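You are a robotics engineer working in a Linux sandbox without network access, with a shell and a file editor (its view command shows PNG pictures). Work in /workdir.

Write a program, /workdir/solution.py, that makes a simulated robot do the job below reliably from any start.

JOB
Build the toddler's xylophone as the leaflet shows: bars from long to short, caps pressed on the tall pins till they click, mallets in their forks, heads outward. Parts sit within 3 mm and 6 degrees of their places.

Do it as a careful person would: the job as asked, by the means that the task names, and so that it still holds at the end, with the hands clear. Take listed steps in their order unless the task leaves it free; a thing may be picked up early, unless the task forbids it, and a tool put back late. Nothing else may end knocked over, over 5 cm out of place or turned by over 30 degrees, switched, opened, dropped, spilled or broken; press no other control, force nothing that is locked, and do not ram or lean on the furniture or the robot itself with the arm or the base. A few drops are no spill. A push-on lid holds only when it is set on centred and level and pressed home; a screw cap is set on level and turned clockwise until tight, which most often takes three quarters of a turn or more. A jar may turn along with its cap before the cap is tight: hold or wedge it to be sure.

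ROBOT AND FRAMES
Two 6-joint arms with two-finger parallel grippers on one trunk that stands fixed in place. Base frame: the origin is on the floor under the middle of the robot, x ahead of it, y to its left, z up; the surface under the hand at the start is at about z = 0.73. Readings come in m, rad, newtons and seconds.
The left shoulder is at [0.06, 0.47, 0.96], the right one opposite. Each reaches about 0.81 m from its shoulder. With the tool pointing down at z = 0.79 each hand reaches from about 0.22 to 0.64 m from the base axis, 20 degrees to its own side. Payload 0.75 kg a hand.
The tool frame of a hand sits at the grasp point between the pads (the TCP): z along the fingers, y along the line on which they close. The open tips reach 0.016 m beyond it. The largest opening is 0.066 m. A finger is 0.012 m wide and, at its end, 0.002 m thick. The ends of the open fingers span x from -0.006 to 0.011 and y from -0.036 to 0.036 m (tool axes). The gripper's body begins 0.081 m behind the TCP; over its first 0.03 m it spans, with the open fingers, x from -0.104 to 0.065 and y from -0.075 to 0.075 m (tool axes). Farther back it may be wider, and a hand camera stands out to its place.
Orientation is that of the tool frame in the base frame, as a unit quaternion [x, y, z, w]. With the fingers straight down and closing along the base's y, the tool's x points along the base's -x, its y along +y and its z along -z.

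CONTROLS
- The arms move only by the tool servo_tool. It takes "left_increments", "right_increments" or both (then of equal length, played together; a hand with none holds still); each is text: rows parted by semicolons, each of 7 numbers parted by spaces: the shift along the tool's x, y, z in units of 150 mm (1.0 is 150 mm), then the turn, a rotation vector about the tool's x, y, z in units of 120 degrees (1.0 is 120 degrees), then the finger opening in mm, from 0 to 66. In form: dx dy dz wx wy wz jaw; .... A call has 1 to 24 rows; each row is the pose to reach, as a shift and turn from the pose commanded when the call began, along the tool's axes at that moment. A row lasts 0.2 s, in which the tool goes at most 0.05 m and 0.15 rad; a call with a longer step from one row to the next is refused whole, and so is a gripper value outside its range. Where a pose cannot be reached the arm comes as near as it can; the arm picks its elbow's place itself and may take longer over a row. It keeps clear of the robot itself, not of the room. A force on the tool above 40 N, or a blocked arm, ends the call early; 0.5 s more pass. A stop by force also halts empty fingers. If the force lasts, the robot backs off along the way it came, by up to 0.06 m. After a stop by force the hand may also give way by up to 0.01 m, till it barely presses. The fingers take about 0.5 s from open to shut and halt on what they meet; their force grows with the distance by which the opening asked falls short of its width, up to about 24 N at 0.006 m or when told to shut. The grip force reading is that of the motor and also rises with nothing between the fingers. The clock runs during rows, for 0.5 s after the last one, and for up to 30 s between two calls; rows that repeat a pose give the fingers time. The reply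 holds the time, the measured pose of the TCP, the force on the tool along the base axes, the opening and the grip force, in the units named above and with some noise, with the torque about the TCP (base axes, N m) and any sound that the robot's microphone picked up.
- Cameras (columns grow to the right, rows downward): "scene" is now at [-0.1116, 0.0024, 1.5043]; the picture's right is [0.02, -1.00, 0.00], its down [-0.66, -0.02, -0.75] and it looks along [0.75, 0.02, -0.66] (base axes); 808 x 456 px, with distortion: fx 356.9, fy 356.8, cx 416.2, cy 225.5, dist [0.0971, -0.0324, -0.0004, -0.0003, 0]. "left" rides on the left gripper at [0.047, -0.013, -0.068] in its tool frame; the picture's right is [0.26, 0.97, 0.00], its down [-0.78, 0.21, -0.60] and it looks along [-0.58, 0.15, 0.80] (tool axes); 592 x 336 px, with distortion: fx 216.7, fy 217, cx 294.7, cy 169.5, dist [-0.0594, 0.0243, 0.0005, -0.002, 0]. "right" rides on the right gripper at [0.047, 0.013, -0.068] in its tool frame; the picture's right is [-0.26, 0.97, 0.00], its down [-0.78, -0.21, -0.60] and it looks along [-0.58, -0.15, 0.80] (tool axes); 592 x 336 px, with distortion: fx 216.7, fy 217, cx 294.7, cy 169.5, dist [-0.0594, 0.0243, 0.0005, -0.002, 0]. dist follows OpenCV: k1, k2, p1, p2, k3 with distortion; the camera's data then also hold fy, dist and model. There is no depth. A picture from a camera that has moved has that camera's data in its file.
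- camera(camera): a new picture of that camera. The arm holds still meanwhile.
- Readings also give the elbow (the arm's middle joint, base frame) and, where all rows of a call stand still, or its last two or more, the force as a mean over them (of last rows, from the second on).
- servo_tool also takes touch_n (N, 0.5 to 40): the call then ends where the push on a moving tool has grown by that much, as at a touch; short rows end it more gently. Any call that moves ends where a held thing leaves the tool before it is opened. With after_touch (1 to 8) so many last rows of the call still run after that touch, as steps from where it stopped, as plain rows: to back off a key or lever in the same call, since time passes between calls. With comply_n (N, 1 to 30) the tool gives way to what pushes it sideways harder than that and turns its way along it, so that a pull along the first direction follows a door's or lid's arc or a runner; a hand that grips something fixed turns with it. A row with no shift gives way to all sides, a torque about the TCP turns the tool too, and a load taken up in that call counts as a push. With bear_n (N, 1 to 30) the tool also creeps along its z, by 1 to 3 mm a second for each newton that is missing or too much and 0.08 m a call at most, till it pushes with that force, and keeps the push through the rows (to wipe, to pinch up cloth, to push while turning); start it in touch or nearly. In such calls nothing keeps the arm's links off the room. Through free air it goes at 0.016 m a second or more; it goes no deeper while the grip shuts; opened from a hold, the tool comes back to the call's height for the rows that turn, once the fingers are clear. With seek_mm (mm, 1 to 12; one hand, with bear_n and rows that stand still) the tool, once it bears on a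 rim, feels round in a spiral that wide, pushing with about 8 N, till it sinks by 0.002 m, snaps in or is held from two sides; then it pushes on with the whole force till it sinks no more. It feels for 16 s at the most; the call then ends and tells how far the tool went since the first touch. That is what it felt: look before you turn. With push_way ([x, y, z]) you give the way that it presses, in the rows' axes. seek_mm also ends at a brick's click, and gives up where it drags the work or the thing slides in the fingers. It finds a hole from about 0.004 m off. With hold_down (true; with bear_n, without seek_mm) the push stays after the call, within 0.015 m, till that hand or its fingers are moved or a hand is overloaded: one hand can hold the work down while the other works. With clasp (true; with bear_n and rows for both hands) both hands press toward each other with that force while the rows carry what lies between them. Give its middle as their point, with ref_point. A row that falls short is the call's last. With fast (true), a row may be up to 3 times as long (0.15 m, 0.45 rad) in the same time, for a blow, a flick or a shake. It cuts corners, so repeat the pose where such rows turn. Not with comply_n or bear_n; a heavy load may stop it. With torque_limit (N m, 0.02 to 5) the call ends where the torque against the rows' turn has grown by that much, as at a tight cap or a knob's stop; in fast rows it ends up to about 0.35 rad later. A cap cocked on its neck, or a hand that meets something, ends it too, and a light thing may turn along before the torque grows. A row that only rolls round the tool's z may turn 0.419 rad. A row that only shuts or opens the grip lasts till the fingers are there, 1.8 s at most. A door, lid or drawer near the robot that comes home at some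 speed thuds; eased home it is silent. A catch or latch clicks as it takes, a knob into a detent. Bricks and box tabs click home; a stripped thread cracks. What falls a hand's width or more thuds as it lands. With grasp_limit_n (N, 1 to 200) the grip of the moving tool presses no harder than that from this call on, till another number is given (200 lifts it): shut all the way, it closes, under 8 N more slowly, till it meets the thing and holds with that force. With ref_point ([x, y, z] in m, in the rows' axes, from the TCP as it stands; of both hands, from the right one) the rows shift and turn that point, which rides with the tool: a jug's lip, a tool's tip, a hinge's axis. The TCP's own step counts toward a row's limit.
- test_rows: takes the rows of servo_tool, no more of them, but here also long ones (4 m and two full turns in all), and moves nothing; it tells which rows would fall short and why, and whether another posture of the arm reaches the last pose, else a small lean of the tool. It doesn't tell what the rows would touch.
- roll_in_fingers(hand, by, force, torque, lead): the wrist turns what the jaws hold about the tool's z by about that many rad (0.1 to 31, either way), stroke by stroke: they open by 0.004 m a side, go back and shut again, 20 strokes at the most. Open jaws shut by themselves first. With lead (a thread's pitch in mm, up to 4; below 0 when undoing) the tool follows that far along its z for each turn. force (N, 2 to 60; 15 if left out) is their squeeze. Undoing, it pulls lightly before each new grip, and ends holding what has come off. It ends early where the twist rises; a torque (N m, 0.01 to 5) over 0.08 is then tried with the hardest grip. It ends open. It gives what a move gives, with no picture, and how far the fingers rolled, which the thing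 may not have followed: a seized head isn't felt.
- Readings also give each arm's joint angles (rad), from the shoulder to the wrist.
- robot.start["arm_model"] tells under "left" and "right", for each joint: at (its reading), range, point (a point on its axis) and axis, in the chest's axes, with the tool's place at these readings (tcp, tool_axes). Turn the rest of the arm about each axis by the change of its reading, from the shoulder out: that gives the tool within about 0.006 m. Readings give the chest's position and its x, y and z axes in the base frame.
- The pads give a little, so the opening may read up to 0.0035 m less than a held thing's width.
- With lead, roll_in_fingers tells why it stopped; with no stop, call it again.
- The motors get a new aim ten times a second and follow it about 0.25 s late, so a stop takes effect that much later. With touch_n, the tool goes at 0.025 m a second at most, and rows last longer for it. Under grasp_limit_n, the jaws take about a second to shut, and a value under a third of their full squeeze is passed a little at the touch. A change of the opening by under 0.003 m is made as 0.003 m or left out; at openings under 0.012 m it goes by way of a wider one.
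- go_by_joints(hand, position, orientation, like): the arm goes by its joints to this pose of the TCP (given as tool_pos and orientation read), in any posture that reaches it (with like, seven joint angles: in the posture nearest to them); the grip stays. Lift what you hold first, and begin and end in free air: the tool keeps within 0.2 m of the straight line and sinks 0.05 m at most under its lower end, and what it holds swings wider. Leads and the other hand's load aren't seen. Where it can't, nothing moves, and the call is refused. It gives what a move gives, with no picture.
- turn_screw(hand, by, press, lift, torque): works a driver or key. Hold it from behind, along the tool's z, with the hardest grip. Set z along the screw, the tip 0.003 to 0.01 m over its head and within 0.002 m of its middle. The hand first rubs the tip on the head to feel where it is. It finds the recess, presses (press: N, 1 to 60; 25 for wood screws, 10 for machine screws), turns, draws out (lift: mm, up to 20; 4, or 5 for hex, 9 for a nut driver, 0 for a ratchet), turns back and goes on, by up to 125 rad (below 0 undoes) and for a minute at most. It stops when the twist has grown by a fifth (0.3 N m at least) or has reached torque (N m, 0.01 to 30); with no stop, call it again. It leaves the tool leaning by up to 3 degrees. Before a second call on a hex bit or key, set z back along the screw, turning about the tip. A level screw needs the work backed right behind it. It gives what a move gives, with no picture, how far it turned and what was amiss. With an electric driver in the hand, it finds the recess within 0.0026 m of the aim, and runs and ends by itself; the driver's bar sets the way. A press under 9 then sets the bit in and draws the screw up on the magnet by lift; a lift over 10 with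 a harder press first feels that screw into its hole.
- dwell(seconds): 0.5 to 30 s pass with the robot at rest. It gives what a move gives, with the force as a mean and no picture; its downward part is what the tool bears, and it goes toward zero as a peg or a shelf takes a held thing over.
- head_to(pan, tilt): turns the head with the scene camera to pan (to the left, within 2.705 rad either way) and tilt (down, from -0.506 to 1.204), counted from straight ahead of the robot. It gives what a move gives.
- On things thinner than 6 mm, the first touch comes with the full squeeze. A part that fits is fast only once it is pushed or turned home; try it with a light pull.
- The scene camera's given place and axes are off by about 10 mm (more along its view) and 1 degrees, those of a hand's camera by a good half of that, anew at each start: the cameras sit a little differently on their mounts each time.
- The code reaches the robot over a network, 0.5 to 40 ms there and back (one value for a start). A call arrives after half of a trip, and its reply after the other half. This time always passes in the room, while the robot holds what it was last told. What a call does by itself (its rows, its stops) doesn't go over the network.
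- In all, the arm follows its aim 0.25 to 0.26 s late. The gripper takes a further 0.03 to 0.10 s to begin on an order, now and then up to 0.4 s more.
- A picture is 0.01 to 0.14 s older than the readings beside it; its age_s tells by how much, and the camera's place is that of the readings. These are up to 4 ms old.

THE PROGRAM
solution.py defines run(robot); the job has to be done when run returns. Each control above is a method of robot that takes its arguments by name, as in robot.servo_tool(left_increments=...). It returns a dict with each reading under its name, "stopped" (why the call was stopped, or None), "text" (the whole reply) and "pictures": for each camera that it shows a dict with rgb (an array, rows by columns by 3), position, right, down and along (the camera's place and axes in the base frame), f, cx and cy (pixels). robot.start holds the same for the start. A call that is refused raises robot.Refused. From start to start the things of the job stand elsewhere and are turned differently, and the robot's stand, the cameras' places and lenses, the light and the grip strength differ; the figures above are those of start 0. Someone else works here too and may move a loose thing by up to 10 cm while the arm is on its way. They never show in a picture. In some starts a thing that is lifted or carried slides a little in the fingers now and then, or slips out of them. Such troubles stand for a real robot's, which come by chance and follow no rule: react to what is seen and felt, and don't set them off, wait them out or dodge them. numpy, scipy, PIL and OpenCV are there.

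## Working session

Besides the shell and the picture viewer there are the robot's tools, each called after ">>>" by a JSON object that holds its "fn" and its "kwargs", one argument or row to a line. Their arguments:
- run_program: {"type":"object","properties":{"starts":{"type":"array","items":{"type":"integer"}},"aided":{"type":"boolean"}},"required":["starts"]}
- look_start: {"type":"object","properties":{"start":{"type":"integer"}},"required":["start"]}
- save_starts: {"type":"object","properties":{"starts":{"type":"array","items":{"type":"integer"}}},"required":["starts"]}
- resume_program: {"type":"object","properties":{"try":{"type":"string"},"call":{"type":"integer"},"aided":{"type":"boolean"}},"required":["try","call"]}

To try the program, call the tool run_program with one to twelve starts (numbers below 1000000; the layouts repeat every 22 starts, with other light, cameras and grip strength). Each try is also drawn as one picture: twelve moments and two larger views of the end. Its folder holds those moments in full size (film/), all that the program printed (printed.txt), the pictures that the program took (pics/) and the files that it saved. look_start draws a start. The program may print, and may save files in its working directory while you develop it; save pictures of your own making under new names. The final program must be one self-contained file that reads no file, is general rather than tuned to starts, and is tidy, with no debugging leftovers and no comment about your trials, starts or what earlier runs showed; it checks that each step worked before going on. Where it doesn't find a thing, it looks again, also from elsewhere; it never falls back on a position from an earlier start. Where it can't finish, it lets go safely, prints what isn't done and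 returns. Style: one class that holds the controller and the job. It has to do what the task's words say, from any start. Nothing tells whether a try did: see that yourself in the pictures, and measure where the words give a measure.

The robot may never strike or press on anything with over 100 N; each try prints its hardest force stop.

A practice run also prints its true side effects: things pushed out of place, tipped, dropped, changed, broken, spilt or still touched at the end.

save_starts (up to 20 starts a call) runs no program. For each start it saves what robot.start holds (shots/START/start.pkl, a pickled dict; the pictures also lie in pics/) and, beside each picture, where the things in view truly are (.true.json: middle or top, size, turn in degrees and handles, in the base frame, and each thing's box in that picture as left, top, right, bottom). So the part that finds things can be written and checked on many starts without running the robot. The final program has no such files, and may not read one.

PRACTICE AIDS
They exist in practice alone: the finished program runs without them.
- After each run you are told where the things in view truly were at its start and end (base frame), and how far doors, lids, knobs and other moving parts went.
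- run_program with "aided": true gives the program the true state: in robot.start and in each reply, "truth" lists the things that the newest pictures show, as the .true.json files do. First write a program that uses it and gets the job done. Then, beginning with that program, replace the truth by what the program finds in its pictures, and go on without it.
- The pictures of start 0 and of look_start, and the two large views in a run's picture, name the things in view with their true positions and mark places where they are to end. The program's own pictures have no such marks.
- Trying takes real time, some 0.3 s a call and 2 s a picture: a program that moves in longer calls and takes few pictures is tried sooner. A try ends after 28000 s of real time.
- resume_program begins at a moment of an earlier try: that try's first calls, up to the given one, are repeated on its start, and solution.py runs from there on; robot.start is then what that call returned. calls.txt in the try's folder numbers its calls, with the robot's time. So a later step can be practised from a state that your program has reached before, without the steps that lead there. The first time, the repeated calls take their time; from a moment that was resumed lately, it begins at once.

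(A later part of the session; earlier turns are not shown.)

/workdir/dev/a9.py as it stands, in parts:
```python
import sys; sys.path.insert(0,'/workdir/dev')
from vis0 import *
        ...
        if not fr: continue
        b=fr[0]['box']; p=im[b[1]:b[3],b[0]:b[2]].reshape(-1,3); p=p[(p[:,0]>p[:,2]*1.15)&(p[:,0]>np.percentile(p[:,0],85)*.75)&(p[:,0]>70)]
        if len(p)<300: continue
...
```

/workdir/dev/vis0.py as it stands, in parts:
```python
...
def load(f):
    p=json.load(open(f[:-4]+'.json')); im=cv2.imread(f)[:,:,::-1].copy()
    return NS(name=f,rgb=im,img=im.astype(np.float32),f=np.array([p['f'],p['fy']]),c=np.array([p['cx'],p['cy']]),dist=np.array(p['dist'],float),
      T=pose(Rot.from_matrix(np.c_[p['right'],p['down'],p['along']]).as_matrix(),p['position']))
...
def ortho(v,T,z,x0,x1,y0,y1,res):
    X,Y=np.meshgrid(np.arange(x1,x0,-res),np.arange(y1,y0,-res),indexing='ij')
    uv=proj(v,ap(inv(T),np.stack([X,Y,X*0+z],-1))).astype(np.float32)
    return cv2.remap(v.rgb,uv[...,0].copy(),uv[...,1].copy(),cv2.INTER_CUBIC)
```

View /workdir/v/a.png

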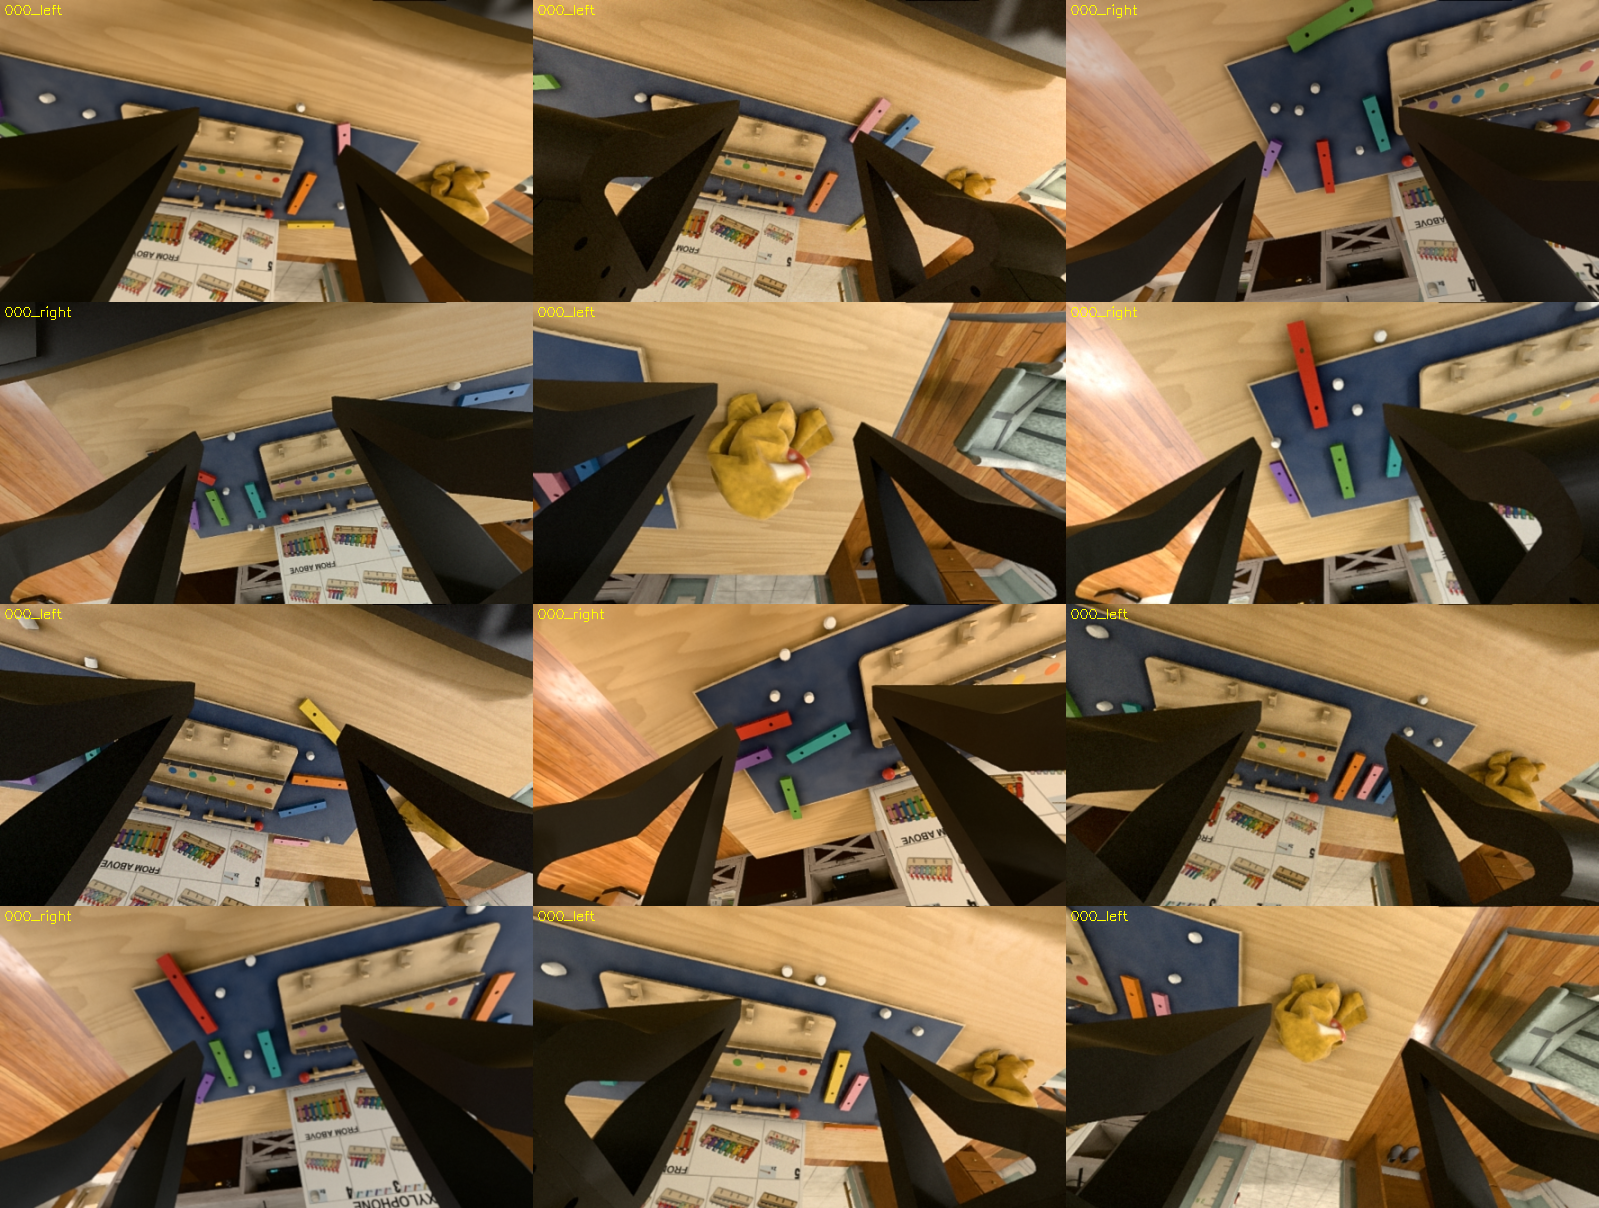

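```bash
cd /workdir; sed -i "s/        b=fr\[0\]\['box'\]; p=/        b=np.maximum(fr[0]['box'],0)\n        if b[2]-b[0]<20 or b[3]-b[1]<20: continue\n        p=/" dev/a9.py; python3 dev/a9.py 2>&1| tail -10; python3 - <<'EOF'
import sys; sys.path.insert(0,'/workdir/dev')
from vis0 import *
for s in (0,11):
  v=load(f'shots/{s}/pics/000_scene.png')
  o=ortho(v,v.T,.735,.1,.95,-.85,.85,.002)
  for x in np.arange(.1,.95,.1): o[int((.95-x)/.002)-1,::4]=(0,255,0); cv2.putText(o,'%.1f'%x,(0,int((.95-x)/.002)),0,.4,(0,255,255),1)
  for y in np.arange(-.8,.85,.1): o[::4,int((.85-y)/.002)]=(0,255,0); cv2.putText(o,'%.1f'%y,(int((.85-y)/.002),10),0,.4,(0,255,255),1)
  O=o if s==0 else np.hstack([O,o])
cv2.imwrite('v/a.png',O[:,:,::-1])
EOF
```

```text
red 46 [ 6.46  7.43  9.35 10.9  11.46] [0.48 0.6  0.86 0.91 0.93] [0.64 0.66 0.7  0.77 0.79]
orange 49 [23.53 24.08 27.49 28.83 28.98] [0.65 0.66 0.82 0.91 0.97] [0.45 0.46 0.87 0.93 0.97]
yellow 35 [42.3  42.85 44.4  45.69 46.26] [0.63 0.64 0.71 0.82 0.94] [0.47 0.49 0.92 0.99 1.03]
green 47 [82.23 84.12 87.64 90.35 92.33] [0.39 0.45 0.59 0.65 0.66] [0.4  0.5  0.55 0.6  0.64]
teal 49 [159.82 162.81 166.75 171.63 172.24] [0.37 0.4  0.54 0.63 0.65] [0.47 0.48 0.54 0.58 0.59]
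blue 39 [202.76 205.84 208.52 211.26 212.49] [0.24 0.27 0.42 0.5  0.54] [0.46 0.53 0.61 0.67 0.7 ]
purple 41 [281.64 285.31 291.97 304.79 307.  ] [0.23 0.26 0.34 0.41 0.42] [0.42 0.43 0.5  0.58 0.62]
pink 34 [357.18 357.53 359.2  360.01 360.63] [0.25 0.26 0.31 0.44 0.47] [0.31 0.35 0.78 0.97 1.01]
wood 62 [123.   154.1  184.   226.75 242.  ] [100.   124.1  151.5  184.95 199.  ] [ 69.    81.1  104.5  130.95 137.  ] [1.08 1.16 1.22 1.31 1.33] [1. 1. 1. 1. 1.] [0.6  0.62 0.68 0.75 0.77]
cap 208 [173.22 194.94 221.   256.49 282.76] [157.39 182.45 209.1  242.78 273.  ] [125.49 157.21 186.44 223.77 247.83] [1.   1.01 1.05 1.11 1.13] [1. 1. 1. 1. 1.] [0.8  0.84 0.89 0.95 0.99]
```

View /workdir/v/a.png

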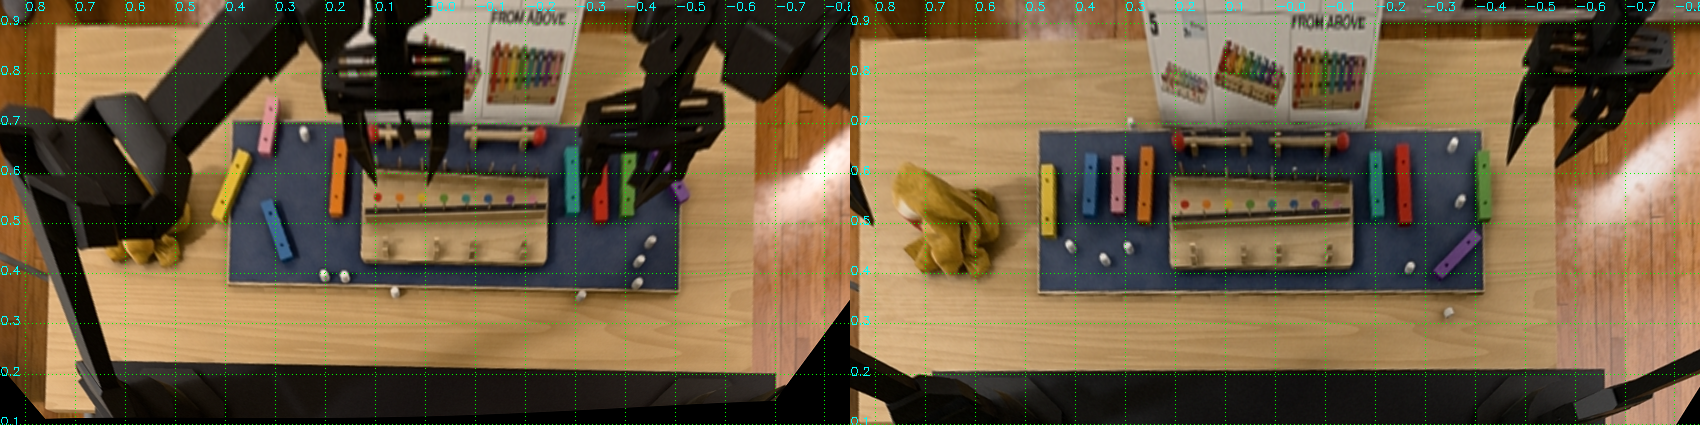

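```bash
cd /workdir; ls; ls dev runs; cat dev/base0.py; cat dev/vis0.py
```

```text
dev
pics
runs
shots
solution.py
start0
v
dev:
a1.py
a2.py
a3.py
a4.py
a5.py
a6.py
a7.py
a8.py
a9.py
ba1.pkl
ba1.py
base0.py
e1.py
e2.py
e3.py
fing.pkl
fing.py
fing2.py
recs.pkl
sheet.py
vis0.py

runs:
003_start18
004_start0
005_start0
006_start11
import numpy as np, pickle, os, time
from scipy.spatial.transform import Rotation as Rot
def rv(v): return Rot.from_rotvec(v).as_matrix()
def pose(R,p):
    T=np.eye(4); T[:3,:3]=R; T[:3,3]=p; return T
def inv(T): return pose(T[:3,:3].T,-T[:3,:3].T@T[:3,3])
def tool_R(az,tilt):
    "camera on top; tool leans by tilt toward az"
    z=np.array([np.sin(tilt)*np.cos(az),np.sin(tilt)*np.sin(az),-np.cos(tilt)])
    y=np.array([np.sin(az),-np.cos(az),0])
    return np.c_[np.cross(y,z),y,z]
class Arm:
    def __init__(s,m,chest):
        k=[0,1,3,4,5,6]
        s.q0=np.array(m['at'])[k]; s.lim=np.array(m['range'])[k]
        s.pt=np.array(m['point'])[k]+chest; s.ax=np.array(m['axis'])[k]; s.ax/=np.linalg.norm(s.ax,axis=1)[:,None]
        s.T0=pose(Rot.from_matrix(np.array(m['tool_axes']).T).as_matrix(),np.array(m['tcp'])+chest)
    def fk(s,q,jac=False):
        T=np.eye(4); A=[];P=[]
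        for i in range(6):
            A.append(T[:3,:3]@s.ax[i]); P.append(T[:3,:3]@s.pt[i]+T[:3,3])
            R=rv(s.ax[i]*(q[i]-s.q0[i])); T=T@pose(R,s.pt[i]-R@s.pt[i])
        T=T@s.T0
        if not jac: return T
        A=np.array(A);P=np.array(P)
        return T,np.vstack([np.cross(A,T[:3,3]-P).T,A.T])
    def ik(s,T,q):
        q=np.array(q,float)
        for it in range(100):
            C,J=s.fk(q,True)
            e=np.r_[T[:3,3]-C[:3,3],Rot.from_matrix(T[:3,:3]@C[:3,:3].T).as_rotvec()]
            if np.abs(e).max()<1e-5: break
            dq=np.linalg.solve(J.T@J+1e-4*np.eye(6),J.T@e); dq*=min(1,0.3/np.abs(dq).max())
            q=np.clip(q+dq,s.lim[:,0],s.lim[:,1]); q[2]=max(q[2],0.25)
        return q,np.abs(e).max()
class Ctl:
    def __init__(s,robot):
        s.r=robot; s.last=robot.start; s.log=[]
        m=robot.start.get('arm_model') or pickle.load(open('/workdir/shots/0/start.pkl','rb'))['arm_model']
        s.arm={h:Arm(m[h],np.array([0,0,.96])) for h in('left','right')}
        s.cmd={h:s.read(h) for h in s.arm}; s.jaw={h:66 for h in s.arm}
    def read(s,h): return pose(Rot.from_quat(s.last[h+'_orientation']).as_matrix(),s.last[h+'_tool_pos'])
    def q(s,h): return np.array(s.last[h+'_joint angles'])[[0,1,3,4,5,6]]
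    def call(s,name,**kw):
        t=time.time(); r=getattr(s.r,name)(**kw); s.rep=r
        if 'left_tool_pos' in r: s.last=r
        s.log.append((name,kw,r,{h:s.cmd[h].copy() for h in s.cmd},time.time()-t)); return r
    def rows(s,h,Ts,jaw=None,**kw):
        if jaw is not None: s.jaw[h]=jaw
        for i in range(0,len(Ts),24):
            out=[]
            for T in Ts[i:i+24]:
                D=inv(s.cmd[h])@T
                out.append(' '.join('%.6f'%v for v in np.r_[D[:3,3]/.15,Rot.from_matrix(D[:3,:3]).as_rotvec()/np.radians(120)])+' %.1f'%s.jaw[h])
            s.cmd[h]=T
            r=s.call('servo_tool',**{h+'_increments':'; '.join(out)},**kw)
            if r['stopped']: print('STOP',r['stopped']); break
        return r
    def line(s,h,T,hold=1,step=0.04,**kw):
        A=s.cmd[h]; w=Rot.from_matrix(T[:3,:3]@A[:3,:3].T).as_rotvec(); d=T[:3,3]-A[:3,3]
        n=int(max(1,np.ceil(max(np.linalg.norm(d)/step,np.linalg.norm(w)/0.14))))
        return s.rows(h,[pose(rv(w*k/n)@A[:3,:3],A[:3,3]+d*k/n) for k in range(1,n+1)]+[T]*hold,**kw)
    def solve(s,h,T):
        best=None
        az=np.arctan2(T[1,3]-(.47 if h=='left' else -.47),T[0,3]-.06)*(-1 if h=='left' else 1)
        for r in (-2.5,0,2.5):
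            q,e=s.arm[h].ik(T,[az,.5,1.2,0,1.2,r])
            if best is None or e<best[1]: best=(q,e)
        return best
    def joint(s,h,T,hold=1,**kw):
        a=s.arm[h]; q0,_=a.ik(s.cmd[h],s.q(h)); q1,e=s.solve(h,T)
        if e>1e-3: print('unreachable',h,T[:3,3],e)
        n=2
        while True:
            Ts=[s.cmd[h]]+[a.fk(q0+(q1-q0)*k/n) for k in range(1,n+1)]
            if all(np.linalg.norm(A[:3,3]-B[:3,3])<.045 and Rot.from_matrix(A[:3,:3].T@B[:3,:3]).magnitude()<.145 for A,B in zip(Ts,Ts[1:])): break
            n+=1
        return s.rows(h,Ts[1:]+[Ts[-1]]*hold,**kw)
    def err(s,h):
        A=s.read(h);B=s.cmd[h]
        return np.round(np.r_[1000*(A[:3,3]-B[:3,3]),np.degrees(Rot.from_matrix(A[:3,:3]@B[:3,:3].T).as_rotvec())],1)
    def save(s): pickle.dump(s.log,open('log.pkl','wb'))
import numpy as np, cv2, json, glob, pickle
from scipy.spatial.transform import Rotation as Rot
from scipy.optimize import least_squares
from scipy import ndimage
from types import SimpleNamespace as NS
np.set_printoptions(linewidth=200,suppress=True,precision=2)
def rv(v): return cv2.Rodrigues(np.asarray(v,float))[0]
def pose(R,p):
    T=np.eye(4); T[:3,:3]=R; T[:3,3]=p; return T
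def inv(T): return pose(T[:3,:3].T,-T[:3,:3].T@T[:3,3])
def ap(T,P): return np.asarray(P)@T[:3,:3].T+T[:3,3]
def tw(x): return pose(rv(x[3:6]),x[:3])
def lg(T): return np.r_[T[:3,3],Rot.from_matrix(T[:3,:3]).as_rotvec()]
def show(T): x=lg(T); return np.r_[x[:3]*1000,np.degrees(x[3:])]
def load(f):
    p=json.load(open(f[:-4]+'.json')); im=cv2.imread(f)[:,:,::-1].copy()
    return NS(name=f,rgb=im,img=im.astype(np.float32),f=np.array([p['f'],p['fy']]),c=np.array([p['cx'],p['cy']]),dist=np.array(p['dist'],float),
      T=pose(Rot.from_matrix(np.c_[p['right'],p['down'],p['along']]).as_matrix(),p['position']))
def proj(v,P):
    P=np.asarray(P); z=np.maximum(P[...,2],1e-3); x=P[...,0]/z; y=P[...,1]/z; r=np.minimum(x*x+y*y,4); k1,k2,p1,p2,k3=v.dist
    g=1+r*(k1+r*(k2+r*k3))
    return np.stack([x*g+2*p1*x*y+p2*(r+2*x*x),y*g+p1*(r+2*y*y)+2*p2*x*y],-1)*v.f+v.c
def rays(v,uv):
    uv=np.asarray(uv,float).reshape(-1,2); x=(uv-v.c)/v.f; P=np.c_[x,np.ones(len(x))]
    for i in range(20): P[:,:2]+=0.8*(uv-proj(v,P))/v.f
    return P
def onplane(v,T,uv,z):
    d=rays(v,uv)@T[:3,:3].T; return T[:3,3]+d*((z-T[2,3])/d[:,2])[:,None]
def samp(img,uv):
    uv=np.asarray(uv,np.float32); s=uv.shape[:-1]; u=uv.reshape(-1,uv.shape[-2],2) if uv.ndim>2 else uv.reshape(1,-1,2)
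    o=cv2.remap(img,u[...,0].copy(),u[...,1].copy(),cv2.INTER_CUBIC,borderMode=cv2.BORDER_REPLICATE)
    return o.reshape(s+img.shape[2:])
def ortho(v,T,z,x0,x1,y0,y1,res):
    X,Y=np.meshgrid(np.arange(x1,x0,-res),np.arange(y1,y0,-res),indexing='ij')
    uv=proj(v,ap(inv(T),np.stack([X,Y,X*0+z],-1))).astype(np.float32)
    return cv2.remap(v.rgb,uv[...,0].copy(),uv[...,1].copy(),cv2.INTER_CUBIC)
```

```bash
cd /workdir; cat dev/ba1.py; cat dev/a4.py; cat dev/fing.py; cat dev/fing2.py; cat dev/sheet.py
```

```text
import sys; sys.path.insert(0,'/workdir/dev')
from vis0 import *
from sheet import sheet
files=sorted(glob.glob('runs/004_start0/pics/0*_left.png'))[1:7]+['runs/005_start0/pics/004_left.png'][:0]+sorted(glob.glob('runs/005_start0/pics/*t.png'))[-29:-7]
V=[load(f) for f in files]
F=pose(np.eye(3),[.521,-.035,.739])
names='zb xd pitch rd xf sf wf zf lf xn sn wn hx'.split()
m0=dict(zb=.010,xd=.038,pitch=.044,rd=.007,xf=.0755,sf=.043,wf=.006,zf=.030,lf=.174,xn=.0005,sn=-.043,wn=.006,hx=.096)
COL=np.array([[170,35,20],[205,115,15],[195,160,30],[80,125,40],[45,125,105],[45,80,120],[110,60,120],[195,125,115]],float)
def dots(v):
    im=cv2.GaussianBlur(v.img,(0,0),1.0); out={}
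    L=np.log(im+8); ch=np.stack([L[...,0]-L[...,1],L[...,2]-L[...,1]],-1)
    for k in range(8):
        c=np.log(COL[k]+8); c=np.array([c[0]-c[1],c[2]-c[1]])
        mk=(np.linalg.norm(ch-c,axis=-1)<(.42 if k in(0,1,2,3,4) else .2))&(im.max(-1)>60)
        n,lab,st,ce=cv2.connectedComponentsWithStats(mk.astype(np.uint8))
        P=ap(inv(v.C),[m0['xd'],(3.5-k)*m0['pitch'],m0['zb']]); u=proj(v,P); A=np.pi*(v.f[0]*.007/P[2])**2
        ok=[j for j in range(1,n) if .35*A<st[j,4]<1.8*A and np.linalg.norm(ce[j]-u)<45 and st[j,4]>.6*st[j,2]*st[j,3]]
        if ok: out[k]=ce[min(ok,key=lambda j:np.linalg.norm(ce[j]-u))]
    return out
def model(m,cam):
    "points, tangents (bright side to the left seen from above), group"
    P=[];N=[];G=[]
    def seg(a,b,n,g,step=.004):
        a=np.array(a);b=np.array(b);k=n
        for t in (np.arange(k)+.5)/k: P.append(a+(b-a)*t);N.append((b-a)/np.linalg.norm(b-a));G.append(g)
    hx=m['hx'];hy=.185;z=m['zb'];r=.012
    seg([hx,-hy+r,z],[hx,hy-r,z],70,0);seg([hx-r,hy,z],[-hx+r,hy,z],36,1);seg([-hx,hy-r,z],[-hx,-hy+r,z],70,2);seg([-hx+r,-hy,z],[hx-r,-hy,z],36,3)
    for g,(x,s,w) in enumerate([(m['xf'],m['sf'],m['wf']),(m['xn'],m['sn'],m['wn'])]):
        l=m['lf'];z=m['zf']
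        seg([x+w+s*l,l,z],[x+w-s*l,-l,z],80,4+2*g);seg([x-w-s*l,-l,z],[x-w+s*l,l,z],80,5+2*g)
        seg([x+s*l-.004,l,z],[x+s*l+.004,l,z],4,8);seg([x-s*l+.004,-l,z],[x-s*l-.004,-l,z],4,9)
    for k in range(8):
        for a in np.arange(16)*np.pi/8:
            P.append([m['xd']+m['rd']*np.cos(a),(3.5-k)*m['pitch']+m['rd']*np.sin(a),m['zb']]);N.append([np.sin(a),-np.cos(a),0]);G.append(10+k)
    return np.array(P),np.array(N),np.array(G)
def measure(v,m,R):
    P,N,G=model(m,None); Ti=inv(v.C); Pc=ap(Ti,P); u=proj(v,Pc); t=proj(v,ap(Ti,P+N*1e-4))-u; t/=np.linalg.norm(t,axis=1)[:,None]
    n=np.c_[t[:,1],-t[:,0]]
    s=np.arange(-R-2,R+2.01,.25); pr=np.mean([samp(v.img,u[:,None]+n[:,None]*s[None,:,None]+t[:,None]*d) for d in(-1,0,1)],0)
    wood=np.array([185,150,95.]); W=np.tile([.6,.4,0],(len(P),1))
    for k in range(8):
        d=wood-COL[k]; d-=.7*wood*(d@wood)/(wood@wood); W[G==10+k]=d/np.linalg.norm(d)
    pr=np.einsum('nsc,nc->ns',pr,W); g=pr[:,4:]-pr[:,:-4]; ss=s[2:-2]
    g=ndimage.gaussian_filter1d(g,1.5,axis=1)
    j=np.argmax((g*np.exp(-.5*(ss/(1.5*R))**2))[:,6:-6],1)+6; i=np.arange(len(P)); a,b,c=g[i,j-1],g[i,j],g[i,j+1]
    off=ss[j]+.25*np.clip(.5*(a-c)/(a-2*b+c-1e-9),-1,1)
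    ok=(b>np.where(G>=10,5,12))&(b>=a)&(b>=c)&(Pc[:,2]>.03)&(u[:,0]>4)&(u[:,0]<588)&(u[:,1]>4)&(u[:,1]<332)
    c0=v.C[:3,3]; ok&=~((G==0)&(c0[0]>m['hx']))&~((G==1)&(c0[1]>.185))&~((G==2)&(c0[0]<-m['hx']))&~((G==3)&(c0[1]<-.185))
    ok&=samp(v.free,u)>.5
    # base points hidden by the rails
    for x,sl in((m['xf'],m['sf']),(m['xn'],m['sn'])):
        for z in np.linspace(m['zb']+.002,m['zf'],6):
            Q=P+(c0-P)*((z-P[:,2])/(c0[2]-P[:,2]))[:,None]
            ok&=~((P[:,2]<.02)&(np.abs(Q[:,0]-x-sl*Q[:,1])<.010)&(np.abs(Q[:,1])<.178))
    return np.where(ok)[0],(u+n*off[:,None])[ok],n[ok]
masks={}
for h in('left','right'):
    st=np.array([v.img.mean(-1) for v in V if h in v.name]); masks[h]=1-cv2.dilate((np.percentile(st,35,axis=0)<45).astype(np.uint8),np.ones((9,9))).astype(np.float32)
    masks[h][:95]=1
for v in V:
    v.free=masks['left' if 'left' in v.name else 'right']
    v.C0=inv(F)@v.T; v.C=v.C0.copy(); d=dots(v); v.nd=len(d)
    if len(d)>=2:
        k=np.array(list(d)); P=np.c_[k*0+m0['xd'],(3.5-k)*m0['pitch'],k*0+m0['zb']]; U=np.array(list(d.values()))
        f=lambda x:np.r_[(proj(v,ap(inv(v.C0@tw(x)),P))-U).ravel(),x[:3]/.005,x[3:]/.04]
        v.C=v.C0@tw(least_squares(f,np.zeros(6),loss='soft_l1').x)
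V=[v for v in V if v.nd>=3]
m=dict(m0); free=[n for n in names if n!='zb']
for it,R in enumerate([6,5,4,3,2,2,1.5,1.5]):
    for v in V:
        for rep in range(2):
            i,U,n=measure(v,m,R); P=model(m,None)[0][i]
            f=lambda x:np.r_[((proj(v,ap(inv(v.C@tw(x)),P))-U)*n).sum(1),x[:3]/.005,x[3:]/.04]
            v.C=v.C@tw(least_squares(f,np.zeros(6),loss='cauchy',f_scale=R/4).x)
        v.obs=measure(v,m,R)
    def res(x):
        mm=dict(m); mm.update(zip(free,x[:len(free)])); P=model(mm,None)[0]; y=x[len(free):].reshape(-1,6)
        return np.concatenate([((proj(v,ap(inv(v.C@tw(yy)),P[v.obs[0]]))-v.obs[1])*v.obs[2]).sum(1) for v,yy in zip(V,y)])
    x=np.r_[[m[n] for n in free],np.zeros(6*len(V))]
    for k in range(3):
        r=res(x); J=np.array([(res(x+1e-6*e)-r)/1e-6 for e in np.eye(len(x))]).T if k==0 else J
        w=1/(1+(r/(R/4))**2); x-=np.linalg.solve(J.T@(J*w[:,None])+np.eye(len(x))*1e2,J.T@(w*r))
    m.update(zip(free,x[:len(free)]))
    for v,y in zip(V,x[len(free):].reshape(-1,6)): v.C=v.C@tw(y)
    print(R,np.median(np.abs(res(x))),{k:round(1000*float(a),2) for k,a in m.items()})
ims=[]
for v in V:
    P,N,G=model(m,None); r=((proj(v,ap(inv(v.C),P[v.obs[0]]))-v.obs[1])*v.obs[2]).sum(1)
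    print(v.name[5:8],v.name[-13:],v.nd,len(r),'%.2f'%np.median(abs(r)),'%.2f'%np.mean(abs(r)<.6),show(inv(v.C0)@v.C),'world',(v.C[:3,3]-v.C0[:3,3])*1000,show(v.C@inv(v.C0))[3:])
pickle.dump((m,[(v.name,v.C) for v in V]),open('dev/ba1.pkl','wb'))
import sys; sys.path.insert(0,'/workdir/dev')
from vis0 import *
from base0 import Arm
np.set_printoptions(precision=1)
recs=pickle.load(open('dev/recs.pkl','rb'))
st=pickle.load(open('shots/0/start.pkl','rb'))
arms={h:Arm(st['arm_model'][h],np.array([0,0,.96])) for h in('left','right')}
seq=[r for r in recs if '005_start' in r.f][:41]
for h in arms:
    a=arms[h]
    rs=[r for r in recs if r.h==h and r.C is not None and r not in seq[1:]] if 0 else [r for r in recs if r.h==h and r.C is not None and all(r is not s for s in seq[1:])]
    M=inv(rs[0].T)@rs[0].cam
    for r in rs+seq*(h=='left'): r.qq=a.ik(r.cam@inv(M),r.q)[0]
    def pred(r,x):
        T,J=a.fk(r.qq,True)
        # gravity lever about each joint of a mass at the tool
        g=-J[2]
        return tw(np.r_[x[18:21],0,0,0])@a.fk(r.qq+x[:6]+x[12:18]*g)@M@tw(x[6:12])
    for name,sg in(('offsets+mount',1e-6),('+gravity',.05)):
        sig=np.r_[[.04]*6,[.005]*3,[.01]*3,[sg]*6,[.005]*3]
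        f=lambda x:np.r_[np.concatenate([lg(inv(pred(r,x))@r.C)/np.r_[[.0005]*3,[.003]*3] for r in rs]),x/sig]
        x=least_squares(f,np.zeros(21)).x
        e=np.array([show(inv(pred(r,x))@r.C) for r in rs])
        print(h,name,'rms',np.round(e.std(0),2),'\n dq',np.degrees(x[:6]),'mount',x[6:9]*1000,np.degrees(x[9:12]),'grav',x[12:18]*1000,'base',x[18:]*1000)
    if h=='left':
        for r in seq[::2]:
            qt=a.ik(tw(np.r_[-x[18:21],0,0,0])@r.C@inv(M@tw(x[6:12])),r.q)[0]; qc=a.ik(r.cmd,r.q)[0]
            if r is seq[0]: d0=qt-r.qq; qc0=qc
            print('cmd',1000*(qc-qc0)[:2],'read-cmd',1000*(r.qq-qc),'true-read',1000*(qt-r.qq-d0),'tcp',1000*((r.C@inv(M@tw(x[6:12])))[:3,3]-(pred(r,x)@inv(M@tw(x[6:12])))[:3,3]))
import sys; sys.path.insert(0,'/workdir/dev')
from vis0 import *
from sheet import sheet
def camM(h):
    s=1 if h=='left' else -1
    st=pickle.load(open('shots/0/start.pkl','rb'))
    return None
V=[]
def tool(r,h): return pose(Rot.from_quat(r[h+'_orientation']).as_matrix(),r[h+'_tool_pos'])
for i in range(22):
    st=pickle.load(open(f'shots/{i}/start.pkl','rb'))
    for h in('left','right'):
        v=load(f'shots/{i}/pics/000_{h}.png'); v.M0=inv(tool(st,h))@v.T; v.jaw=st[h+'_grip_width']; v.key=(i,h); V.append(v)
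for h in('left','right'):
    a=np.array([show(v.M0) for v in V if v.key[1]==h]); print(h,a.mean(0),a.std(0))
L=pickle.load(open('runs/005_start0/log.pkl','rb')); jw=[l[2]['right_grip_width'] for l in L if l[0]=='servo_tool'][-7:]; print(jw)
for f,j in zip(sorted(glob.glob('runs/005_start0/pics/*right.png'))[-7:],jw):
    v=load(f); v.M0=V[1].M0; v.jaw=j; v.key=(0,'right'); V.append(v)
for f in('004_start0/pics/026_left','004_start0/pics/022_left','005_start0/pics/139_right','005_start0/pics/107_left'):
    v=load('runs/'+f+'.png'); h=f.split('_')[-1]; v.M0=V[h=='right'].M0; v.jaw=.066; v.key=(0,h); V.append(v)
if __name__=='__main__':
    ims=[]
    for v in(V[-3],V[-2],V[46]):
        M=v.M0@tw(np.r_[[3.9,.6,-8.2] if v.key[1]=='left' else [3.3,3,3],0,0,0]/1000)
        im=cv2.resize((255*(v.rgb[:,:,::-1]/255.)**.55).astype(np.uint8),None,fx=3,fy=3,interpolation=cv2.INTER_CUBIC)
        for s in(1,-1):
            for x in(-.012,-.006,.006,.012,.018):
                for z in(.016,.006,-.004,-.014,-.024):
                    u=(proj(v,ap(inv(M),[x,s*v.jaw/2,z]))+.5)*3-.5
                    cv2.circle(im,tuple(np.round(u).astype(int)),3,(0,255,0) if abs(x)==.006 else (0,0,255),-1)
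        ims.append(im[220:780,200:1600])
    sheet(ims,1,1)
import sys; sys.path.insert(0,'/workdir/dev')
from fing import *
NOM={'left':tw(np.r_[.0474,-.013,-.0677,np.radians([-31.15,-23.96,72.41])]),'right':tw(np.r_[.0474,.013,-.0677,np.radians([-25.7,-33.38,100.81])])}
w0=dict(zt=.016,xt=.006,xb=-.004,y0=.0005,yo0=.0015,xt1=.021,yi1=.001,xb1=-.007,yb1=.001,xo1=.021,yo1=.017)
def lines(w,jaw,cam):
    out=[]
    for s in(1,-1):
        f=lambda x,y,z:np.array([x,s*(jaw/2+y),z])
        t=f(w['xt'],w['y0'],w['zt']);b=f(w['xb'],w['y0'],w['zt'])
        out+=[(f(w['xt'],w['yo0'],w['zt']),f(w['xo1'],w['yo1'],-.016),-s,20,0)]
        if s*cam[1]<jaw/2-.002: out+=[(b,f(w['xb1'],w['yb1'],-.03),s,24,1),(t,b,s,6,2)]
        elif s*cam[1]>jaw/2+.004: out+=[(t,f(w['xt1'],w['yi1'],-.016),s,20,3)]
    P=[];D=[];G=[]
    for a,b,s,n,g in out:
        t=np.linspace(.2,.8,n) if g==2 else np.linspace(.06,.95 if g==1 else .8,n); P.append(a+(b-a)*t[:,None]); D.append(np.tile(s*(b-a)/np.linalg.norm(b-a),(n,1))); G+=[g]*n
    return np.vstack(P),np.vstack(D),np.array(G)
def normals(v,M,P,D):
    Ti=inv(M);u=proj(v,ap(Ti,P)); t=proj(v,ap(Ti,P+D*1e-4))-u; t/=np.linalg.norm(t,axis=1)[:,None]; return u,t,np.c_[-t[:,1],t[:,0]]
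def meas(v,M,w,R):
    P,D,G=lines(w,v.jaw,M[:3,3]); u,t,n=normals(v,M,P,D)
    s=np.arange(-R-2,R+2.01,.25); pr=np.mean([samp(v.g,u[:,None]+n[:,None]*s[None,:,None]+t[:,None]*d) for d in(-1,0,1)],0)
    g=ndimage.gaussian_filter1d(pr[:,4:]-pr[:,:-4],1.5,axis=1); ss=s[2:-2]
    j=np.argmax((g*np.exp(-.5*(ss/(1.5*R))**2))[:,6:-6],1)+6; i=np.arange(len(P)); a,b,c=g[i,j-1],g[i,j],g[i,j+1]
    off=ss[j]+.25*np.clip(.5*(a-c)/(a-2*b+c-1e-9),-1,1); ok=(b>8)&(b>=a)&(b>=c)&(u[:,1]<330)
    return np.where(ok)[0],(u+n*off[:,None])[ok],n[ok]
keys=sorted({v.key for v in V}); M={}
for v in V: v.g=v.img.max(-1)
def coarse(v,w):
    g=cv2.GaussianBlur(np.log(v.g+15),(0,0),2); gx=np.dstack([cv2.Sobel(g,cv2.CV_32F,1,0),cv2.Sobel(g,cv2.CV_32F,0,1)])
    M0=NOM[v.key[1]]; P,D,G=lines(w,v.jaw,M0[:3,3]); u,t,n=normals(v,M0,P,D)
    d=np.stack(np.meshgrid(*[np.arange(-.012,.0121,.001)]*3),-1).reshape(-1,3)
    U=proj(v,ap(inv(M0),P)[None]-d[:,None]); sc=np.sqrt(np.clip((samp(gx,U)*n).sum(-1),0,1)).mean(1)
    return M0@tw(np.r_[d[np.argmax(sc)],0,0,0])
w=dict(w0)
for v in V[:44]: M[v.key]=coarse(v,w)
names=[n for n in w if n not in('zt',)]
for R in(8,6,4,3,2,2):
    for v in V: v.cam=M[v.key][:3,3].copy(); v.obs=meas(v,M[v.key],w,R)
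    def one(v,ww,y): return ((proj(v,ap(inv(M[v.key]@tw(y)),lines(ww,v.jaw,v.cam)[0][v.obs[0]]))-v.obs[1])*v.obs[2]).sum(1)/.3
    nw=len(names);N=nw+6*len(keys)
    for k in range(3):
        H=np.zeros((N,N));b=np.zeros(N);rs=[]
        for v in V:
            z=np.zeros(6); r=one(v,w,z); rs.append(r*.3); i=nw+6*keys.index(v.key); idx=np.r_[np.arange(nw),np.arange(i,i+6)]
            J=np.array([(one(v,{**w,n:w[n]+1e-6},z)-r)/1e-6 for n in names]+[(one(v,w,1e-6*e)-r)/1e-6 for e in np.eye(6)]).T
            ww=1/(1+(r*.3/(R/4))**2); H[np.ix_(idx,idx)]+=J.T@(J*ww[:,None]); b[idx]+=J.T@(ww*r)
        for j,kk in enumerate(keys):
            i=nw+6*j; p=1/np.r_[[.004]*3,[.006]*3]**2; H[i:i+6,i:i+6]+=np.diag(p); b[i:i+6]+=p*lg(inv(NOM[kk[1]])@M[kk])
        for j,n in enumerate(names): H[j,j]+=1/.005**2; b[j]+=(w[n]-w0[n])/.005**2
        x=-np.linalg.solve(H,b)
        for j,n in enumerate(names): w[n]+=x[j]
        for j,kk in enumerate(keys): M[kk]=M[kk]@tw(x[nw+6*j:nw+6*j+6])
    print(R,np.median(abs(np.concatenate(rs))),{k:round(float(a)*1000,2) for k,a in w.items()})
E=np.array([show(inv(NOM[k[1]])@M[k]) for k in keys]); print(E[:12]); print(E.mean(0),E.std(0),abs(E).max(0))
print([ (len(r),round(float(np.mean(abs(r)<.7)),2)) for r in rs])
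pickle.dump((w,M,NOM),open('dev/fing.pkl','wb'))
import sys,cv2,numpy as np
def sheet(files,cols,scale,out='/workdir/v/a.png',crop=None):
    ims=[]
    for f in files:
        im=cv2.imread(f) if isinstance(f,str) else f
        if crop: im=im[crop[1]:crop[3],crop[0]:crop[2]]
        im=cv2.resize(im,None,fx=scale,fy=scale,interpolation=cv2.INTER_CUBIC if scale>=1 else cv2.INTER_AREA)
        if isinstance(f,str): cv2.putText(im,f.split('/')[-1][:-4],(4,14),0,0.45,(0,255,255),1)
        ims.append(im)
    h=max(i.shape[0] for i in ims);w=max(i.shape[1] for i in ims)
    S=np.zeros((h*((len(ims)+cols-1)//cols),w*cols,3),np.uint8)
    for k,im in enumerate(ims): S[k//cols*h:k//cols*h+im.shape[0],k%cols*w:k%cols*w+im.shape[1]]=im
    cv2.imwrite(out,S)
if __name__=='__main__': sheet(sys.argv[3:],int(sys.argv[1]),float(sys.argv[2]))
```

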